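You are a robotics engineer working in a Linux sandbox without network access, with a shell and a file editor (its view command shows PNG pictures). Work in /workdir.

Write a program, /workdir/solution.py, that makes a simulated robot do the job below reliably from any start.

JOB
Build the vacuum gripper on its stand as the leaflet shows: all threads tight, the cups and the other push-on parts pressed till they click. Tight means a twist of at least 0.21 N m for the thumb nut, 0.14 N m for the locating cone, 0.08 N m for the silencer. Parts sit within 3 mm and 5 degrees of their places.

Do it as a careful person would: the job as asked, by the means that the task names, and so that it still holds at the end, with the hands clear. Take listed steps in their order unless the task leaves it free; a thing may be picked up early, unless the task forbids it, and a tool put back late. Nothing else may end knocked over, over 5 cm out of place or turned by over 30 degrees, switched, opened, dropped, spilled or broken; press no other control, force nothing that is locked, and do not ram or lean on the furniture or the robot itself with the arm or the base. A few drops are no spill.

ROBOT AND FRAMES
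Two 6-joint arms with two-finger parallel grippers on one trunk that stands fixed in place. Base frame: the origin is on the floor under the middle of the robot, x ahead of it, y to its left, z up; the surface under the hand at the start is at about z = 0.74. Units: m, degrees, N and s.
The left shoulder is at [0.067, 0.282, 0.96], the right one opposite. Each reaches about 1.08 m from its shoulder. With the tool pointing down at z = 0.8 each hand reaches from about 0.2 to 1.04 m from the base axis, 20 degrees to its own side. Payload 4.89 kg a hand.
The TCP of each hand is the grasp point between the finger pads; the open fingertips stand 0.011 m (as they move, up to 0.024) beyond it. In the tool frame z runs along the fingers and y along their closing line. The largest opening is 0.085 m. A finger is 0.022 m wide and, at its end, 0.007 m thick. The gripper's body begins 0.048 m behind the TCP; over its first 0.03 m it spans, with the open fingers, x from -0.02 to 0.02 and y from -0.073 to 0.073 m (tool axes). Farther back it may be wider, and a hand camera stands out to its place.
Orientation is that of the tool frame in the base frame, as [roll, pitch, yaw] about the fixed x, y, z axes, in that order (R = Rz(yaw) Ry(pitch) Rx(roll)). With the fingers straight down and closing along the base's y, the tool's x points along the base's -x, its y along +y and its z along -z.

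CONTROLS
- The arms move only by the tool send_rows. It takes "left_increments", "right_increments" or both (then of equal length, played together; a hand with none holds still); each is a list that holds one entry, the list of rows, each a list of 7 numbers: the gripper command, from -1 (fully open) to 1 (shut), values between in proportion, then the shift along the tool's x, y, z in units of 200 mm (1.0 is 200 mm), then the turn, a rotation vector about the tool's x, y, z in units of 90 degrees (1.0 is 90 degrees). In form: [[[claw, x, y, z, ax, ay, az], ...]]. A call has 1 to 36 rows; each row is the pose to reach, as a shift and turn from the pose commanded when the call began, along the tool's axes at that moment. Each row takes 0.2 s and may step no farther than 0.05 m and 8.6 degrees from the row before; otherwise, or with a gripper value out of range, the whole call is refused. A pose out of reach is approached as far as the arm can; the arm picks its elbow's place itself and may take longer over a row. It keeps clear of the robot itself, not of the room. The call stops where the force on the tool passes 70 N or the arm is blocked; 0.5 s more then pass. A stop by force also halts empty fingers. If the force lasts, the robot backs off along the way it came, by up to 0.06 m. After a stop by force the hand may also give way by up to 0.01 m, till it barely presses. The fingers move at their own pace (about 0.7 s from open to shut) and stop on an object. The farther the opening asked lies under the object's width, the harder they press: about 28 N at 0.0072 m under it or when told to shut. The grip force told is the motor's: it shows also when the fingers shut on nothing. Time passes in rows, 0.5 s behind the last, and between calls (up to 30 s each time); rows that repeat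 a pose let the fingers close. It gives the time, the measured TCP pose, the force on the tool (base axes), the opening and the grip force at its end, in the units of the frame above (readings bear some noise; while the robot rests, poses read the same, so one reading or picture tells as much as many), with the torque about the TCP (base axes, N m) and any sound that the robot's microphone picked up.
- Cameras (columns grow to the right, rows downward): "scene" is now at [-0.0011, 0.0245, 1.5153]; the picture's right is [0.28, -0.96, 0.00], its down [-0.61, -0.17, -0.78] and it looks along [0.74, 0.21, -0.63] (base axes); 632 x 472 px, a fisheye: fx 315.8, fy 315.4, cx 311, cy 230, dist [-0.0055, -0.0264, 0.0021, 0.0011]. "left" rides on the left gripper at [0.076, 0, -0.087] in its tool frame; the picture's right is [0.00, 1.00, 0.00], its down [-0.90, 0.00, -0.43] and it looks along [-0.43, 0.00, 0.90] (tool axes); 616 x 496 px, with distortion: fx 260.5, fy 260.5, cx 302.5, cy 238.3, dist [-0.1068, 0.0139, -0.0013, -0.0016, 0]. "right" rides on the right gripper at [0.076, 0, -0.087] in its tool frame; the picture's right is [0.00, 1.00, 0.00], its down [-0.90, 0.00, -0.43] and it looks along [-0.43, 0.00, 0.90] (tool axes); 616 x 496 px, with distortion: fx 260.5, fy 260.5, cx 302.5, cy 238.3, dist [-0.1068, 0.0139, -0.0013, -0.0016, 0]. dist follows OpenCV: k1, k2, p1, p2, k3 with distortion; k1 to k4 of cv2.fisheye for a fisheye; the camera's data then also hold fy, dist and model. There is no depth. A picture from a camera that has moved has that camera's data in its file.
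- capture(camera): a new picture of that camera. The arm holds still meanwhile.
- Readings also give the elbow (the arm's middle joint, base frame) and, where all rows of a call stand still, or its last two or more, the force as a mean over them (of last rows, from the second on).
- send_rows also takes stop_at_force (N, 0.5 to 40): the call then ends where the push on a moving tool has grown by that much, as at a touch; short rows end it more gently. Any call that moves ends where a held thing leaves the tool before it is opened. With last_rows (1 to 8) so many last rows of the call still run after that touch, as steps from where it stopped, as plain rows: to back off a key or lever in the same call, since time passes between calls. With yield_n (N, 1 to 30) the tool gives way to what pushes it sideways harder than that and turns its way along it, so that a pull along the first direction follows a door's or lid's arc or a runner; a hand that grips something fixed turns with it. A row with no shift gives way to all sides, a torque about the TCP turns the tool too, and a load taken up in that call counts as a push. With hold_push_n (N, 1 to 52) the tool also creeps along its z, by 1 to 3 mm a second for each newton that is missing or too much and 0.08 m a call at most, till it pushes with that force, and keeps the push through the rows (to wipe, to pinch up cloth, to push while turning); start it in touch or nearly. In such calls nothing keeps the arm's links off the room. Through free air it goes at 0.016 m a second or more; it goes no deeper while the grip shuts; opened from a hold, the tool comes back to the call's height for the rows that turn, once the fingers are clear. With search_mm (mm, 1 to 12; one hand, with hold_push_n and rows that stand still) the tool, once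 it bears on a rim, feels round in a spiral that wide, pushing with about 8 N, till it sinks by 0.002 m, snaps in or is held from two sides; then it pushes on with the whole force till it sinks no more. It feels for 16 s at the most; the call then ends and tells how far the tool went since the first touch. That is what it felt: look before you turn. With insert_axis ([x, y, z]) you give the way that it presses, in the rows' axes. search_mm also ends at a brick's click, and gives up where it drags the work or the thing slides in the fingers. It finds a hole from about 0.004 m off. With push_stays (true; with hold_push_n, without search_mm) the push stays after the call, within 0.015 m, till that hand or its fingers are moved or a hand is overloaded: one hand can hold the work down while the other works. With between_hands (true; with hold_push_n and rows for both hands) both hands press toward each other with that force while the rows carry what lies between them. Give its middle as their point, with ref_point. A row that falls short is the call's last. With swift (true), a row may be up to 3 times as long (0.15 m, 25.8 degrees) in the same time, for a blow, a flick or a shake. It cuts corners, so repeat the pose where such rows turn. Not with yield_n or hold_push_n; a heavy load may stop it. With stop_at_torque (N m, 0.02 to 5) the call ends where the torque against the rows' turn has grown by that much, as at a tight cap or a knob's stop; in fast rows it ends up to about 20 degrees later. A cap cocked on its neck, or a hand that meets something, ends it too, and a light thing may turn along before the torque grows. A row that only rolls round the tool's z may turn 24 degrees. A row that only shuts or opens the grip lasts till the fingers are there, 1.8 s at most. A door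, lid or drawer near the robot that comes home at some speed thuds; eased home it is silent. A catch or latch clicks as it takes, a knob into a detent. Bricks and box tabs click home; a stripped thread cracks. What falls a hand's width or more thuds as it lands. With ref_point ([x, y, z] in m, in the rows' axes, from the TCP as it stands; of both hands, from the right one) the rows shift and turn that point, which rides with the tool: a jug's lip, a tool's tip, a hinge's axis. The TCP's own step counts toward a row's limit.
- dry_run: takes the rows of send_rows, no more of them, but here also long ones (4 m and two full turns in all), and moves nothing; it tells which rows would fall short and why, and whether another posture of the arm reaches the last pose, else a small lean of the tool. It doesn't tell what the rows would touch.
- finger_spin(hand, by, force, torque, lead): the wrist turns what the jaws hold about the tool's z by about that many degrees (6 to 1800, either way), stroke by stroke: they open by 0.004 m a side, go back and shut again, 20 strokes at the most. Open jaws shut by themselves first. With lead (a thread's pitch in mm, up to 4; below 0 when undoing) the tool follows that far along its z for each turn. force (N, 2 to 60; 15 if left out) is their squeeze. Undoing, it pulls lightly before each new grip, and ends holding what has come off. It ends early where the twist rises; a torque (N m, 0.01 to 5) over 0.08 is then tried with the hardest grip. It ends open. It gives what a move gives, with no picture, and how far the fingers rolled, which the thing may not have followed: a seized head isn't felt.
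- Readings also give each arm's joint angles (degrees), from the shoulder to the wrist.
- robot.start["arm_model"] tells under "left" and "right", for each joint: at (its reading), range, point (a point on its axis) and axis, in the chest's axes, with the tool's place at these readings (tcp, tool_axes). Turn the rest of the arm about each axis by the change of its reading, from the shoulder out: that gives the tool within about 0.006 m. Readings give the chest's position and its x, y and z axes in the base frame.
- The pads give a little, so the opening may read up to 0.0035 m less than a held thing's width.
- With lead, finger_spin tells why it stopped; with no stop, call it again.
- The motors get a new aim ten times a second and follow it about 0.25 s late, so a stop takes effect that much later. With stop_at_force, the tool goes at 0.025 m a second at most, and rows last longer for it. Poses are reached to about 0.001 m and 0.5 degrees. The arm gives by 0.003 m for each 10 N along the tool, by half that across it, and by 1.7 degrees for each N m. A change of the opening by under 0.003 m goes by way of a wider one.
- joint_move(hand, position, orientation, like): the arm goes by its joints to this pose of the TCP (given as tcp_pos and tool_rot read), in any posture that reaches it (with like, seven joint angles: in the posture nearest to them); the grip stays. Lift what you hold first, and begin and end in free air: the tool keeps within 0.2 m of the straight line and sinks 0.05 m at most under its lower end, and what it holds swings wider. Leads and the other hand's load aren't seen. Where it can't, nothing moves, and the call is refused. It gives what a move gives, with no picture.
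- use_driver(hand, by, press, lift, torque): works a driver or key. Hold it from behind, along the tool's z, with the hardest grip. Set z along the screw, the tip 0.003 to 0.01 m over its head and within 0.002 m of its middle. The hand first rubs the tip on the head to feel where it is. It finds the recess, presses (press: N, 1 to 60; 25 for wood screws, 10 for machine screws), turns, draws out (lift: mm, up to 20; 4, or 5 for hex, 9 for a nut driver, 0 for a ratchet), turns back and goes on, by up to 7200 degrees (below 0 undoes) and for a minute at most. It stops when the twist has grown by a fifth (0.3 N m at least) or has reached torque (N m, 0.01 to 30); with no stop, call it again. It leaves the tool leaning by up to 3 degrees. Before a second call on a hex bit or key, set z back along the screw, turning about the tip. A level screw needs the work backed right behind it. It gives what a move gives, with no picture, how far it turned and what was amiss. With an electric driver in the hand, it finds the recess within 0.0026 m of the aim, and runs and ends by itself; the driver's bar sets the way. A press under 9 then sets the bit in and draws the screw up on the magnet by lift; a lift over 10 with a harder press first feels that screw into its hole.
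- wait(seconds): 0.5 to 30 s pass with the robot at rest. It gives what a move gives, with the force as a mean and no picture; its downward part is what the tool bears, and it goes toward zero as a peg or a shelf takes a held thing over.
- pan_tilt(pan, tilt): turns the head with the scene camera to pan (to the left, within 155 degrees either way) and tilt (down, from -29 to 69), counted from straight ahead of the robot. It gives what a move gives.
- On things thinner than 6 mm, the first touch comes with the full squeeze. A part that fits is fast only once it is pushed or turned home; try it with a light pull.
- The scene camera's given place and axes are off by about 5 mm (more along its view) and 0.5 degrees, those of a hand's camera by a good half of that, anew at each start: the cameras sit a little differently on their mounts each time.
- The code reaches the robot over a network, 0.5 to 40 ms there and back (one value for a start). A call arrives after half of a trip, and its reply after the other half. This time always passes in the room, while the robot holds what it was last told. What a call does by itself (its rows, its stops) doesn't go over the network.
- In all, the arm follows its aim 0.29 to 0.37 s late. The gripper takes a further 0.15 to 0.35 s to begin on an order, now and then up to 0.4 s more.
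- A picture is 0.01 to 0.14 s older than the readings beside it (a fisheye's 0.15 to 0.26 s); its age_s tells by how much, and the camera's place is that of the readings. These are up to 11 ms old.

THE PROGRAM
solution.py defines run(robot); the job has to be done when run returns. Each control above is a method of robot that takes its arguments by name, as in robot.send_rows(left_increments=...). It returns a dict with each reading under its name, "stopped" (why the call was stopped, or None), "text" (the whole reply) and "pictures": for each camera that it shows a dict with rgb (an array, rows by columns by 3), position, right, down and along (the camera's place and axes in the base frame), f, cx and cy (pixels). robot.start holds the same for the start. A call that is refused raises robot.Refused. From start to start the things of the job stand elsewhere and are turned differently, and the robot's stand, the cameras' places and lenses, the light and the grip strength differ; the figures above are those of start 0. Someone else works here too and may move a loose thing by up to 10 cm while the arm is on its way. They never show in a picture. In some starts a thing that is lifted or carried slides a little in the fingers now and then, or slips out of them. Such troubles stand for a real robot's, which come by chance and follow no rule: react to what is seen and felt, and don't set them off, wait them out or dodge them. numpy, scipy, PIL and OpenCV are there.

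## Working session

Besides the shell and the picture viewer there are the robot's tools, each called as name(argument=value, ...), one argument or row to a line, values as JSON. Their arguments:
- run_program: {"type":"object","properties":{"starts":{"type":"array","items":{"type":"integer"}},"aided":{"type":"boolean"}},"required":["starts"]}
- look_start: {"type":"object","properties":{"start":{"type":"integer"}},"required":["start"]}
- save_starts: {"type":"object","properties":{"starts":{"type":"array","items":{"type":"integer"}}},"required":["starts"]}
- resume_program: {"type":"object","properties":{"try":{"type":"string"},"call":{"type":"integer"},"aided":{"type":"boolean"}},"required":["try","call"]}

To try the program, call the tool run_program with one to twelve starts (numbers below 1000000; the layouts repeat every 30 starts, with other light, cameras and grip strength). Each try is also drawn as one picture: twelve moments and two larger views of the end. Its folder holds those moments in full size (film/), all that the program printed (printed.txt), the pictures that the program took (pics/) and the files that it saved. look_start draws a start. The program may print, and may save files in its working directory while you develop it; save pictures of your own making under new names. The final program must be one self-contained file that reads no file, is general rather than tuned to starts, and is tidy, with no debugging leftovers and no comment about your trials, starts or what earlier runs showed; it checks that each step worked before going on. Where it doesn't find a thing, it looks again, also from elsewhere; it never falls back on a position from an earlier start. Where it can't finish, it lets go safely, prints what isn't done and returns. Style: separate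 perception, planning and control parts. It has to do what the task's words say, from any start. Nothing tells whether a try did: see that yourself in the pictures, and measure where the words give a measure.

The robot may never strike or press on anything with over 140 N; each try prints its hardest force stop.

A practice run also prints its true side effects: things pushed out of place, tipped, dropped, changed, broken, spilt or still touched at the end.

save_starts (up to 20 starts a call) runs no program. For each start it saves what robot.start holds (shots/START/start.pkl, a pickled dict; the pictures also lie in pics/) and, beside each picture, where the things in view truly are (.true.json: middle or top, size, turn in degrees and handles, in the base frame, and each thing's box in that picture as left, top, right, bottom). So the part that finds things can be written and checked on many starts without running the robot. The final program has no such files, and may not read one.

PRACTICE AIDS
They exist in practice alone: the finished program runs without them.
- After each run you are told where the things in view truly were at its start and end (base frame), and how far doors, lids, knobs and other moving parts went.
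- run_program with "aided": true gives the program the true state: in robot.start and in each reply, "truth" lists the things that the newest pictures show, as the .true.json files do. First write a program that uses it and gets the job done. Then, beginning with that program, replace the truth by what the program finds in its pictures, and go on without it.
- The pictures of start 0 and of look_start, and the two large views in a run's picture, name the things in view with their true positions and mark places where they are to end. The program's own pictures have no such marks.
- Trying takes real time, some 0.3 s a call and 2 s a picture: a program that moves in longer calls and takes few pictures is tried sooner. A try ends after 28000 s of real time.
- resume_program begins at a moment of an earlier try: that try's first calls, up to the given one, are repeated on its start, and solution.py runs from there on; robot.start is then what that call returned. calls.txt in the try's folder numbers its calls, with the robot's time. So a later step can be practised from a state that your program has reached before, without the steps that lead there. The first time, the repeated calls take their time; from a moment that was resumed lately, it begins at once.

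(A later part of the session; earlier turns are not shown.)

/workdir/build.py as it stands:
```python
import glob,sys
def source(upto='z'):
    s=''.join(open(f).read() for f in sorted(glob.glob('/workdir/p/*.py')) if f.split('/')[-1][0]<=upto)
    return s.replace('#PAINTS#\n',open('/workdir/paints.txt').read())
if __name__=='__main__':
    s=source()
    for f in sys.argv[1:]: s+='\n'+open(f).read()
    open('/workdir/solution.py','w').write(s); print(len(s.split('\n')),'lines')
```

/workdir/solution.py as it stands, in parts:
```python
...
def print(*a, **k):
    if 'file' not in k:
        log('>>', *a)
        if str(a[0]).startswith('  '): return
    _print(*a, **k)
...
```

```bash
cd /workdir && ls *.py; ls runs/035_start155 runs/035_start155/film; n=$(grep -n "did not go on" runs/035_start155/log.txt | head -1 | cut -d: -f1); head -$n runs/035_start155/log.txt | awk '/STEP plug/{buf=""} {buf=buf"\n"$0} END{print buf}' | cut -c1-170 | awk 'NR<40 || /load/'
```

```text
build.py
dev.py
ed.py
fitdims.py
learn.py
lib_.py
show.py
showsurvey.py
solution.py
solution_034_final.py
t1.py
t10.py
t11.py
t2.py
t3.py
t4.py
t5.py
t6.py
t7.py
t8.py
t9.py
tw.py
runs/035_start155:
calls.txt
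film
film.png
log.txt
looks.pkl
pics
printed.txt
solution.py
start.pkl
states.pkl

runs/035_start155/film:
00_0s.png
01_53s.png
02_121s.png
03_249s.png
04_385s.png
05_595s.png
06_820s.png
07_1016s.png
08_1252s.png
09_1713s.png
10_2115s.png
11_2527s.png

 862 1486.8 STEP plug cpu 55
 862 1486.8   take plug [ 742. -127.  740.] tilt 0 ('left', 5, 21) cost 0.1 to plug
 863 1492.8     . r 20  [ 453.9 -604.1 1044.7]  f [0.2, 0.4, -0.2] m 0.0 g 34.7 N 0.0
 864 1494.6     . r 2  [ 453.9 -604.1 1044.7]  f [-0.1, 0.0, 0.1] m -0.01 g 34.7 N 0.1
 865 1499.3     . l 20  [ 742.9 -126.   843.2]  f [-0.3, 0.3, 0.2] m -0.02 g 30.4 N 0.1
 868 1501.3     . l 1  [ 741.5 -125.3  814.3]  f [0.4, 0.2, 0.3] m 0.0 g 30.4 N 0.0
 869 1503.7     . l 9 {'stop_at_force': 4} [ 741.1 -124.6  773.9]  f [-0.3, 0.0, 0.3] m 0.03 g 30.4 N 0.0
 869 1503.7   close moved [0.1 0.5 0. ] 
 870 1505.0     . l 1  [ 741.2 -124.6  773.9]  f [1.6, 0.0, 0.5] m 0.0 g 20.6 N 28.9
 870 1505.0   mate
 871 1509.8     . l 20  [902.3 119.4 874.9] d[-1.4  1.5 50. ] f [0.9, 0.8, -1.1] m 0.0 g 20.6 N 29.0
 872 1510.8     . l 2  [900.7 120.2 864.6] d[-3.1  2.3 39.7] f [0.2, 0.3, -1.2] m 0.03 g 20.6 N 28.8
 874 1511.8   load moved [0.  0.2 0.7] [ 0.  -0.1 -0. ]  | host 
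 875 1514.6     . l 8 {'stop_at_force': 3.0} [901.7 120.  836.8] d[-2.   2.  12.7] f [-1.5, -1.0, 1.5] m -0.02 g 20.6 N 28.5
 876 1515.4     . l 1  [901.1 120.1 836.9] d[-2.5  2.2 12.8] f [-0.1, 0.4, 3.1] m 0.01 g 20.6 N 28.6
 877 1516.2     . l 1  [902.6 117.7 834.6] d[-1.  -0.3 10.5] f [1.8, -1.3, 0.4] m 0.01 g 20.6 N 28.9
 878 1517.0     . l 1  [902.7 117.7 834.7] d[-1.  -0.2 10.6] f [1.8, 1.2, -0.9] m 0.0 g 20.6 N 29.0
 879 1517.9     . l 1  [904. 118. 837.] d[ 0.6  0.1 12.9] f [0.1, -1.0, -0.6] m 0.0 g 20.6 N 28.4
 880 1518.7     . l 1  [904.  117.9 836.6] d[ 0.6  0.  12.5] f [-0.4, 0.6, -0.4] m -0.01 g 20.6 N 28.7
 881 1519.8     . l 10 {'stop_at_force': 3.0} [904.9 117.8 836. ] d[ 1.6 -0.4 11.9] f [0.1, -0.4, -0.7] m -0.03 g 20.6 N 28.8 stopped in row 3 (left hand): F
 882 1521.3     . l 4 {'hold_push_n': 4} [903.9 118.  833. ] d[ 0.6 -0.2  8.9] f [-0.4, 0.5, 1.5] m 0.02 g 20.6 N 28.7
 883 1522.1     . l 1  [904.2 118.1 834. ] d[ 0.7 -0.1  9.9] f [-0.9, -0.9, -1.6] m 0.03 g 20.6 N 29.1
 884 1522.9     . l 1  [905.1 117.4 864.2] d[ 1.5 -0.5 40.1] f [0.3, 0.1, -0.4] m -0.02 g 20.6 N 28.6
 886 1524.0   load moved [-0.9  0.1  0.5] [ 0.1  1.5 -0. ]  | host 
 887 1526.7     . l 8 {'stop_at_force': 3.0} [904.1 116.4 836.5] d[ 0.4 -1.2 12.9] f [-0.9, -0.3, -0.6] m -0.01 g 20.6 N 28.8
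 888 1527.5     . l 1  [904.2 117.4 836.4] d[ 0.5 -0.2 12.8] f [-0.7, -0.1, -0.5] m -0.02 g 20.6 N 28.7
 889 1528.4     . l 1  [904.2 117.4 836.3] d[ 0.5 -0.2 12.7] f [0.9, 1.1, -0.9] m 0.0 g 20.6 N 28.7
 890 1529.2     . l 1  [902.7 117.9 836. ] d[-1.   0.3 12.4] f [0.6, 0.4, -0.6] m 0.01 g 20.6 N 29.0
 891 1530.0     . l 1  [902.8 117.9 836. ] d[-0.9  0.3 12.4] f [0.8, 0.2, -0.4] m 0.0 g 20.6 N 29.4
 892 1530.8     . l 1  [904.2 117.3 836.7] d[ 0.5 -0.3 13.1] f [0.0, 0.3, -1.4] m -0.03 g 20.6 N 28.6
 893 1532.0     . l 11 {'stop_at_force': 3.0} [904.7 117.2 835.8] d[ 0.9 -0.4 12.2] f [-1.1, -0.2, 0.8] m -0.02 g 20.6 N 28.4 stopped in row 3 (left hand): F
 894 1533.4     . l 4 {'hold_push_n': 4} [904.  117.7 834.2] d[ 0.2  0.2 10.6] f [-4.2, -0.2, 1.8] m 0.01 g 20.6 N 29.1
 895 1534.2     . l 1  [903.9 117.7 835.3] d[ 0.1  0.2 11.7] f [-2.5, 0.1, -0.8] m -0.01 g 20.6 N 28.8
 896 1535.1     . l 1  [906.2 117.  836.6] d[ 2.6 -0.5 13. ] f [-0.2, 1.2, -0.8] m 0.0 g 20.6 N 28.9
 897 1535.9     . l 1  [905.9 118.1 836.6] d[ 2.3  0.3 13. ] f [-0.5, 0.3, 2.3] m 0.02 g 20.6 N 29.3
 898 1536.7     . l 1  [904.8 117.  835.9] d[ 1.2 -0.8 12.3] f [0.4, -0.3, 0.1] m 0.0 g 20.6 N 28.8
 899 1537.6     . l 1  [904.9 117.4 836.8] d[ 1.3 -0.1 13.2] f [0.5, 0.3, -0.6] m 0.0 g 20.6 N 28.6
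 900 1538.8     . l 11 {'stop_at_force': 3.0} [904.4 117.6 834.9] d[ 0.8  0.1 11.3] f [-0.4, 0.3, -1.2] m 0.02 g 20.6 N 28.8 stopped in row 3 (left hand): F
 940 1576.9   load moved [-0.9 -0.   0.5] [0.  1.5 0. ]  | host 
```

```bash
cd /workdir && cat > ends.py <<'E'
import sys, glob, cv2, numpy as np
tiles=[]
for d in sorted(glob.glob(f'runs/{sys.argv[1]}_start*')):
    pics=sorted(glob.glob(d+'/pics/*.png'), key=lambda p:int(p.split('/')[-1].split('_')[0]))
    im=cv2.imread(pics[-int(sys.argv[2])]); im=cv2.resize(im[20:340,90:530],None,fx=1.1,fy=1.1,interpolation=cv2.INTER_CUBIC)
    cv2.putText(im,d[-3:],(5,25),0,0.8,(0,0,255),2); tiles.append(im)
while len(tiles)%4: tiles.append(0*tiles[0])
cv2.imwrite(f'ends_{sys.argv[1]}_{sys.argv[2]}.png',np.vstack([np.hstack(tiles[i:i+4]) for i in range(0,len(tiles),4)]))
E
ls runs/035_start155/pics | tail -6; python ends.py 035 1
```

```text
928_left.json
928_left.png
935_left.json
935_left.png
947_left.json
947_left.png
```

View /workdir/ends_035_1.png

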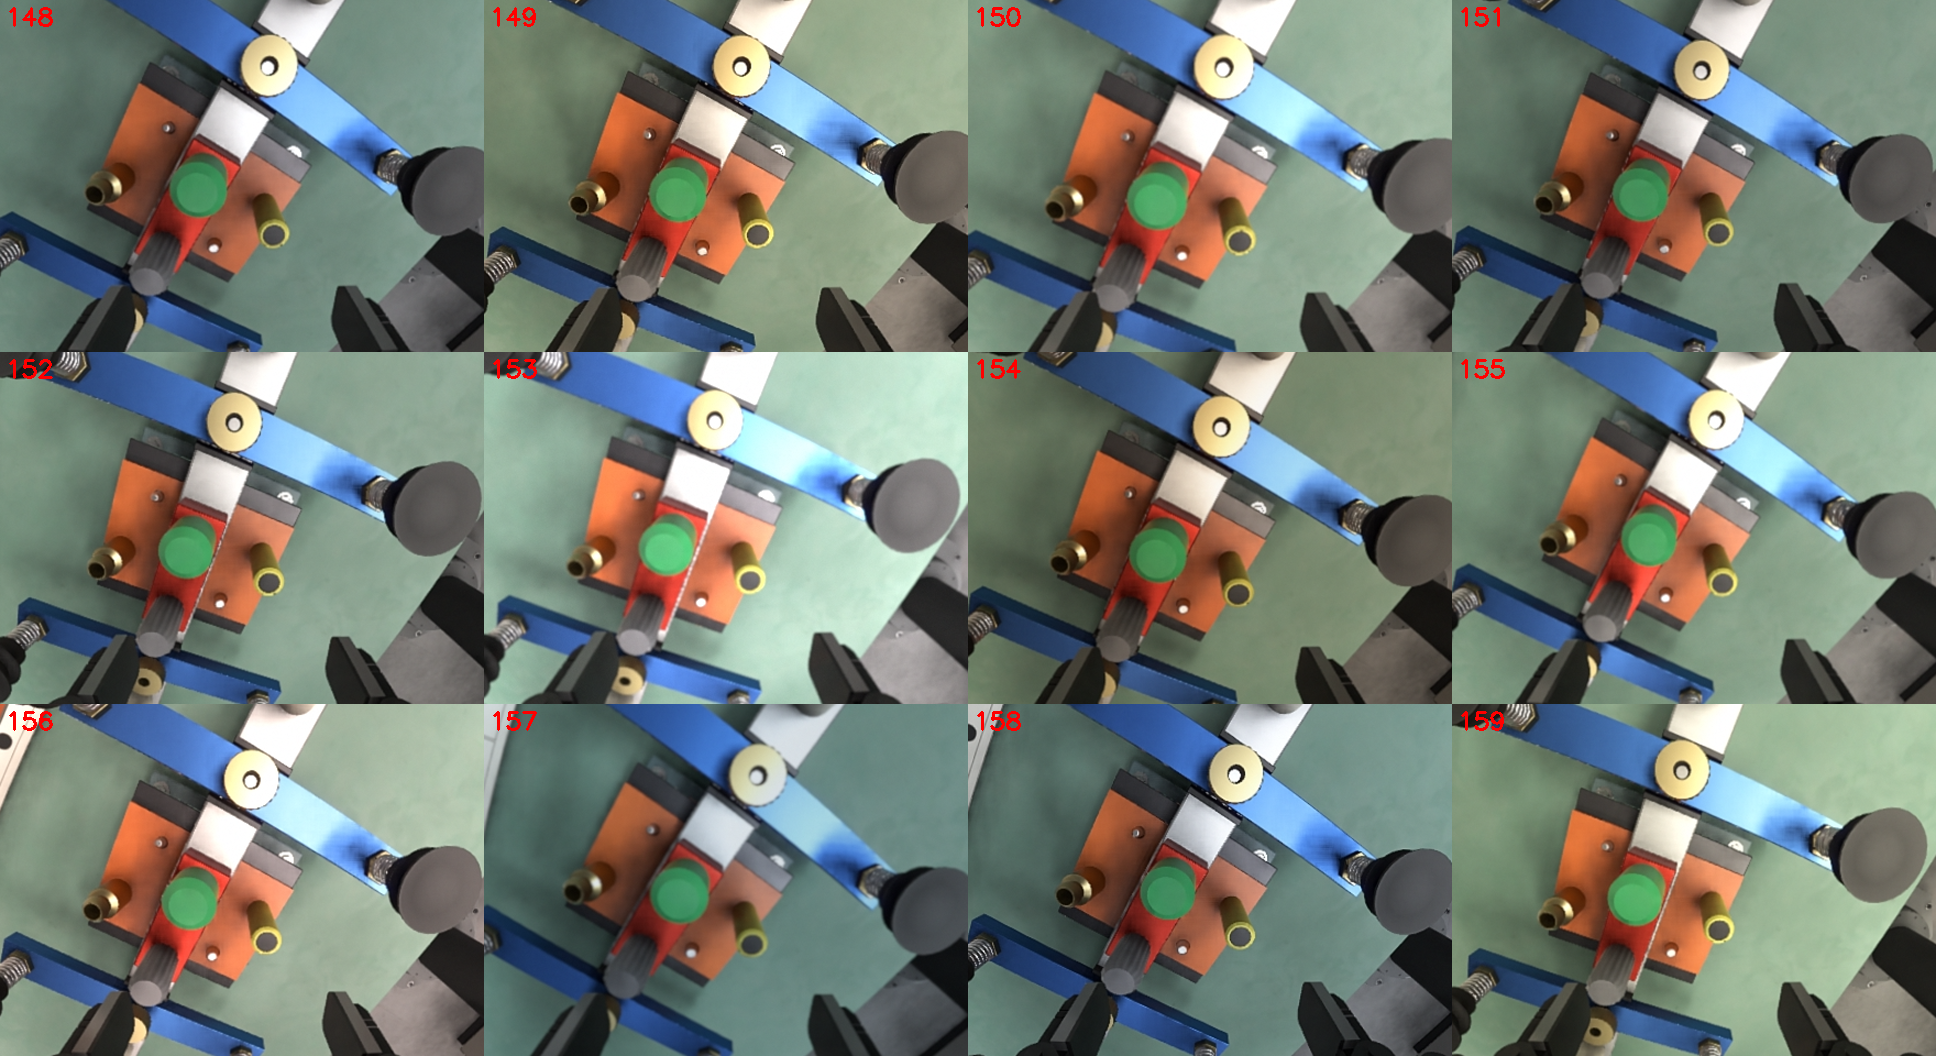

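```bash
cd /workdir && cat tw.py; python tw.py 035 2>&1 | cut -c1-200 | head -30
```

```text
import re,sys,glob
for f in sorted(glob.glob(f'runs/{sys.argv[1]}*/log.txt')):
    name=None; cur=''; print(f)
    for l in open(f):
        if 'STEP' in l or 'inspect' in l or '>>' in l:
            if cur and (len(sys.argv)<3 or re.search(sys.argv[2],name+l)): print(' ',name,cur,'!!'*('>>' in l))
            cur=''
            if 'STEP' in l: name=l.split('STEP')[1].split('cpu')[0].strip()
        elif 'tighten' in l: cur+=' T'
        elif "'yield_n'" in l:
            m=re.search(r'\. (\w) (\d+) .* m (\S+) g \S+ N (\S+)',l)
            if m[2]=='10': cur=cur if 'T' in cur else ''; cur+=f' |{m[1]}{float(m[4]):.0f}N'
            elif cur: cur+=f' {float(m[3])*100:.0f}'+("'" if m[2]!='1' else '')
runs/035_start148/log.txt
  right thumb nut  |l12N -2' 11' 13 17 13 14 T 13 11 6 8 14 13 12 |l22N T 19 18 27 30 29 
  left thumb nut  |l14N -3' 7' 15' 13 17 14 14 T 14 17 24 20 14 11 13 |l25N T 20 12 19 28 27 28 27 25 21 15 12 22 22 30 33 
  silencer  |l15N 0' 3' 14' 10 9 8 6 T 17 
  filter  |r19N 
  right cone  |r19N 5' -2' 31' 25 18 22 29 T 39 
  left cone  |l15N 4' -1' 21' 32 24 28 21 T 19 22 
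  cup 2 on the left cross arm  |l13N !!
runs/035_start149/log.txt
  right thumb nut  |r13N 3' 11' 5 10 15 16 T 17 12 11 10 5 11 10 |r26N T 16 15 7 11 18 26 28 23 21 20 9 13 23 28 29 21 T 26 20 15 12 8 14 19 33 
  left thumb nut  |l14N 0' 5' 6' 15' 22 24 18 11 T 9 9 14 17 19 15 15 |l21N T 22 22 24 21 17 17 12 6 9 17 21 14 17 17 10 11 T 17 21 26 33 
  silencer  |l16N 1' 3' 14' 12 16 11 7 T 9 10 12 17 
  filter  |r13N 
  right cone  |r15N 3' 2' 22' 19 17 16 16 T 20 25 
  left cone  |l13N 1' 1' 15' 15 16 15 13 T 14 18 19 17 15 17 9 |l21N T 13 22 
  cup 2 on the left cross arm  |l12N !!
runs/035_start150/log.txt
  right thumb nut  |r15N 0' 13' 14 11 16 17 T 23 23 17 14 13 11 5 |r26N T 26 18 18 13 11 20 29 36 
  left thumb nut  |l14N -1' 15' 15 18 13 8 T 13 21 17 17 16 9 10 |l22N T 33 
  silencer  |l14N 1' 3' 15' 21 17 15 15 T 18 
  filter  |r14N 
  right cone  |r14N 1' 0' 15' 21 14 14 22 T 25 
  left cone  |l15N 4' -1' 14' 19 21 22 28 T 22 
  cup 2 on the left cross arm  |r14N !!
runs/035_start151/log.txt
  right thumb nut  |r14N 6' 20' 16 14 12 8 T 9 4 5 6 25 14 12 |r21N T 11 17 20 20 17 11 9 12 21 22 18 18 7 11 16 9 T 9 21 28 32 
  left thumb nut  |l14N 3' 11' 13 8 8 6 T 17 18 13 14 13 7 8 |l21N T 14 10 9 5 20 24 22 16 14 14 10 11 12 15 21 22 T 31 
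  silencer  |l14N 2' 1' 1' 10' 16 11 10 7 T 6 7 11 8 11 6 11 |l22N T 18 
  filter  |r14N 
  right cone  |r14N 5' 1' 11' 22 24 19 19 T 17 10 12 20 20 22 
```

```bash
cd /workdir && n=$(grep -n "did not go on" runs/035_start155/log.txt | head -1 | cut -d: -f1); head -$n runs/035_start155/log.txt | awk '/STEP plug/{buf=""} {buf=buf"\n"$0} END{print buf}' | grep hold_push | cut -c1-150; tail -n +$n runs/035_start155/log.txt | awk '/STEP plug/{p=1} /STEP sensor/{p=0} p' | cut -c1-170
```

```text
 882 1521.3     . l 4 {'hold_push_n': 4} [903.9 118.  833. ] d[ 0.6 -0.2  8.9] f [-0.4, 0.5, 1.5] m 0.02 g 20.6 N 28.7
 894 1533.4     . l 4 {'hold_push_n': 4} [904.  117.7 834.2] d[ 0.2  0.2 10.6] f [-4.2, -0.2, 1.8] m 0.01 g 20.6 N 29.1
 901 1540.2     . l 4 {'hold_push_n': 4} [904.4 117.6 833.5] d[0.7 0.1 9.9] f [-4.5, 0.6, 2.1] m 0.01 g 20.6 N 28.9
 906 1545.3     . l 4 {'hold_push_n': 4} [902.7 118.1 833.4] d[-0.8  0.4  9.8] f [3.1, 0.3, 1.7] m 0.0 g 20.6 N 28.4
 914 1553.1     . l 4 {'hold_push_n': 4} [903.8 118.4 832.8] d[0.  0.6 9.2] f [-3.0, -2.3, 3.0] m -0.01 g 20.6 N 28.7
 922 1560.6     . l 4 {'hold_push_n': 4} [903.3 117.2 833.6] d[-0.4 -0.3 10. ] f [1.2, 2.3, 1.5] m 0.02 g 20.6 N 28.9
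 928 1566.7     . l 4 {'hold_push_n': 4} [903.2 118.5 832.8] d[-0.4  0.6  9.2] f [-0.4, -2.2, 2.0] m -0.03 g 20.6 N 29.2
 936 1574.2     . l 4 {'hold_push_n': 4} [904.6 116.1 836.4] d[ 0.9 -1.4 12.8] f [0.1, 0.6, 3.1] m -0.02 g 20.6 N 28.9
 944 1583.4     . l 4 {'hold_push_n': 4} [903.4 118.6 834.4] d[ 0.4 -0.1 11.3] f [-2.2, -1.1, 1.6] m -0.04 g 20.6 N 28.7
 952 1591.1     . l 4 {'hold_push_n': 4} [899.7 118.7 836.7] d[-3.2  0.1 13.6] f [2.0, 0.3, 4.0] m 0.03 g 20.6 N 28.7
 959 1598.2     . l 4 {'hold_push_n': 4} [903.3 118.6 833. ] d[ 0.2 -0.1  9.9] f [-3.2, -2.6, 1.8] m 0.0 g 20.6 N 28.4
 967 1605.8     . l 4 {'hold_push_n': 4} [902.4 116.6 836.2] d[-0.5 -1.9 13.1] f [2.4, 2.9, 3.8] m 0.0 g 20.6 N 29.1
 975 1613.8     . l 4 {'hold_push_n': 4} [902.5 120.8 836.5] d[-0.5  2.2 13.4] f [-0.7, 0.3, 4.2] m -0.02 g 20.6 N 28.9
 981 1619.9     . l 4 {'hold_push_n': 4} [904.  117.2 835.4] d[ 0.9 -1.3 12.3] f [-1.2, 1.0, 2.4] m 0.0 g 20.6 N 28.7
1069 1759.5 STEP plug cpu 65
1069 1759.5   take plug [ 744. -128.  740.] tilt 0 ('left', 5, 21) cost 0.1 to plug
1070 1766.7     . r 20  [ 500.  -531.2 1018.1]  f [0.8, 0.5, 0.1] m 0.0 g 85.4 N 0.2
1071 1768.5     . r 6  [ 450.9 -603.5 1044.4]  f [0.8, -0.2, 0.3] m -0.01 g 85.4 N 0.1
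1072 1773.2     . l 20  [ 741.9 -124.1  842.5]  f [-0.7, 0.3, -0.7] m -0.01 g 29.9 N 0.1
1075 1775.2     . l 1  [ 741.5 -125.2  816.3]  f [0.0, 0.4, 0.0] m 0.02 g 29.9 N 0.0
1076 1776.0     . l 1  [ 741.3 -125.   816.1]  f [-0.5, -0.8, 0.3] m -0.01 g 29.9 N 0.0
1077 1776.8     . l 1  [ 741.7 -127.   817.5]  f [0.7, 0.2, -0.2] m -0.03 g 29.9 N 0.0
1078 1779.3     . l 9 {'stop_at_force': 4} [ 744.1 -128.8  776.7]  f [0.9, -0.1, 0.5] m 0.01 g 29.9 N 0.0
1078 1779.3   close moved [-0.1  0.   0. ] 
1079 1780.5     . l 1  [ 744.3 -128.6  775.8]  f [0.8, 0.4, 0.0] m -0.01 g 21.0 N 27.9
1079 1780.5   mate
1080 1785.3     . l 20  [907.1 116.2 867.4] d[ 1.4 -1.6 40.6] f [0.1, -1.0, -0.2] m 0.0 g 21.0 N 29.1
1081 1786.1     . l 1  [907.1 116.  867.4] d[ 1.4 -1.8 40.6] f [0.4, 1.1, -0.1] m 0.0 g 21.0 N 29.4
1083 1787.2   load moved [-0.1  0.2  0.7] [-0.   0.1  0. ]  | host 
1084 1789.8     . l 8 {'stop_at_force': 3.0} [906.1 115.7 839.7] d[-0.1 -1.9 13.6] f [-0.3, -0.8, 0.0] m 0.04 g 21.0 N 29.4
1085 1790.7     . l 1  [906.2 115.9 838.3] d[-0.  -1.7 12.2] f [-0.4, 0.4, -0.6] m 0.01 g 21.0 N 28.6
1086 1791.5     . l 1  [906.2 116.8 839.4] d[ 0.  -1.1 13.3] f [0.3, -0.7, -0.5] m 0.01 g 21.0 N 28.2
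1087 1792.4     . l 1  [906.2 117.7 839. ] d[-0.   0.1 12.9] f [-1.5, 0.0, -1.1] m 0.0 g 21.0 N 28.6
1088 1794.0     . l 10 {'stop_at_force': 3.0} [906.1 117.3 833.9] d[-0.2 -0.3  7.8] f [-0.1, -0.1, -3.6] m 0.01 g 21.0 N 28.6 stopped in row 5 (left hand): F
1089 1795.5     . l 4 {'hold_push_n': 5} [905.9 117.5 832.4] d[-0.4 -0.2  6.3] f [-3.5, -0.7, 4.2] m 0.01 g 21.0 N 28.6
1090 1796.9     . l 4 {'hold_push_n': 9} [906.2 117.3 831.7] d[-0.2 -0.3  5.6] f [-5.3, 0.5, 7.0] m 0.02 g 21.0 N 29.3
1091 1798.3     . l 4 {'hold_push_n': 14} [906.2 117.4 827. ] d[-0.1 -0.2  0.9] f [-5.3, 0.4, 7.8] m -0.03 g 21.0 N 28.9 heard: snap
1092 1800.0     . l 1  [906.1 117.5 827. ]  f [-0.7, -0.3, -0.1] m -0.02 g 29.6 N 0.1
1093 1801.2     . l 3  [906.3 117.5 863.2]  f [0.4, 0.8, 0.1] m 0.0 g 29.6 N 0.0
1093 1801.2   inspect
1095 1802.2   on_pin plug 1 match 0.55 [ 0.  -0.2  0.5] [ 0.  -0.1  0. ]
1095 1802.2   built plug 
```

```bash
cd /workdir && python tw.py 035 | python -c "
import sys,re,collections
P=collections.defaultdict(list)
for l in sys.stdin:
    for k in ('thumb nut','cone','silencer'):
        if k in l and 'T' in l:
            v=[int(x.strip(chr(39))) for x in l.split() if re.fullmatch(r'-?\d+.?',x) and not x.endswith('N')]
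            P[k].append(max(v))
for k,v in P.items(): print(k,len(v),'peak twist, cN m: min',min(v),'max',max(v))
"; grep -l -i crack runs/035_start*/log.txt; grep -c REFUSED runs/035_start*/log.txt | tr '\n' ' '; echo; rm -rf p_ctx11; cp -r p p_ctx11; python build.py; diff solution.py solution_034_final.py; md5sum solution.py
```

```text
thumb nut 24 peak twist, cN m: min 29 max 46
silencer 12 peak twist, cN m: min 15 max 24
cone 24 peak twist, cN m: min 21 max 39
runs/035_start148/log.txt:0 runs/035_start149/log.txt:0 runs/035_start150/log.txt:0 runs/035_start151/log.txt:0 runs/035_start152/log.txt:0 runs/035_start153/log.txt:0 runs/035_start154/log.txt:0 runs/035_start155/log.txt:0 runs/035_start156/log.txt:0 runs/035_start157/log.txt:0 runs/035_start158/log.txt:0 runs/035_start159/log.txt:0 
2204 lines
1693c1693
<             self._rows(line(self.aim, poses[first], 0.048, 8.4) + poses[first + 1:first + 20])
---
>             self._rows(poses[first:first + 20])
4dff8072e36e2b90b1644005c0e398ec  solution.py
```

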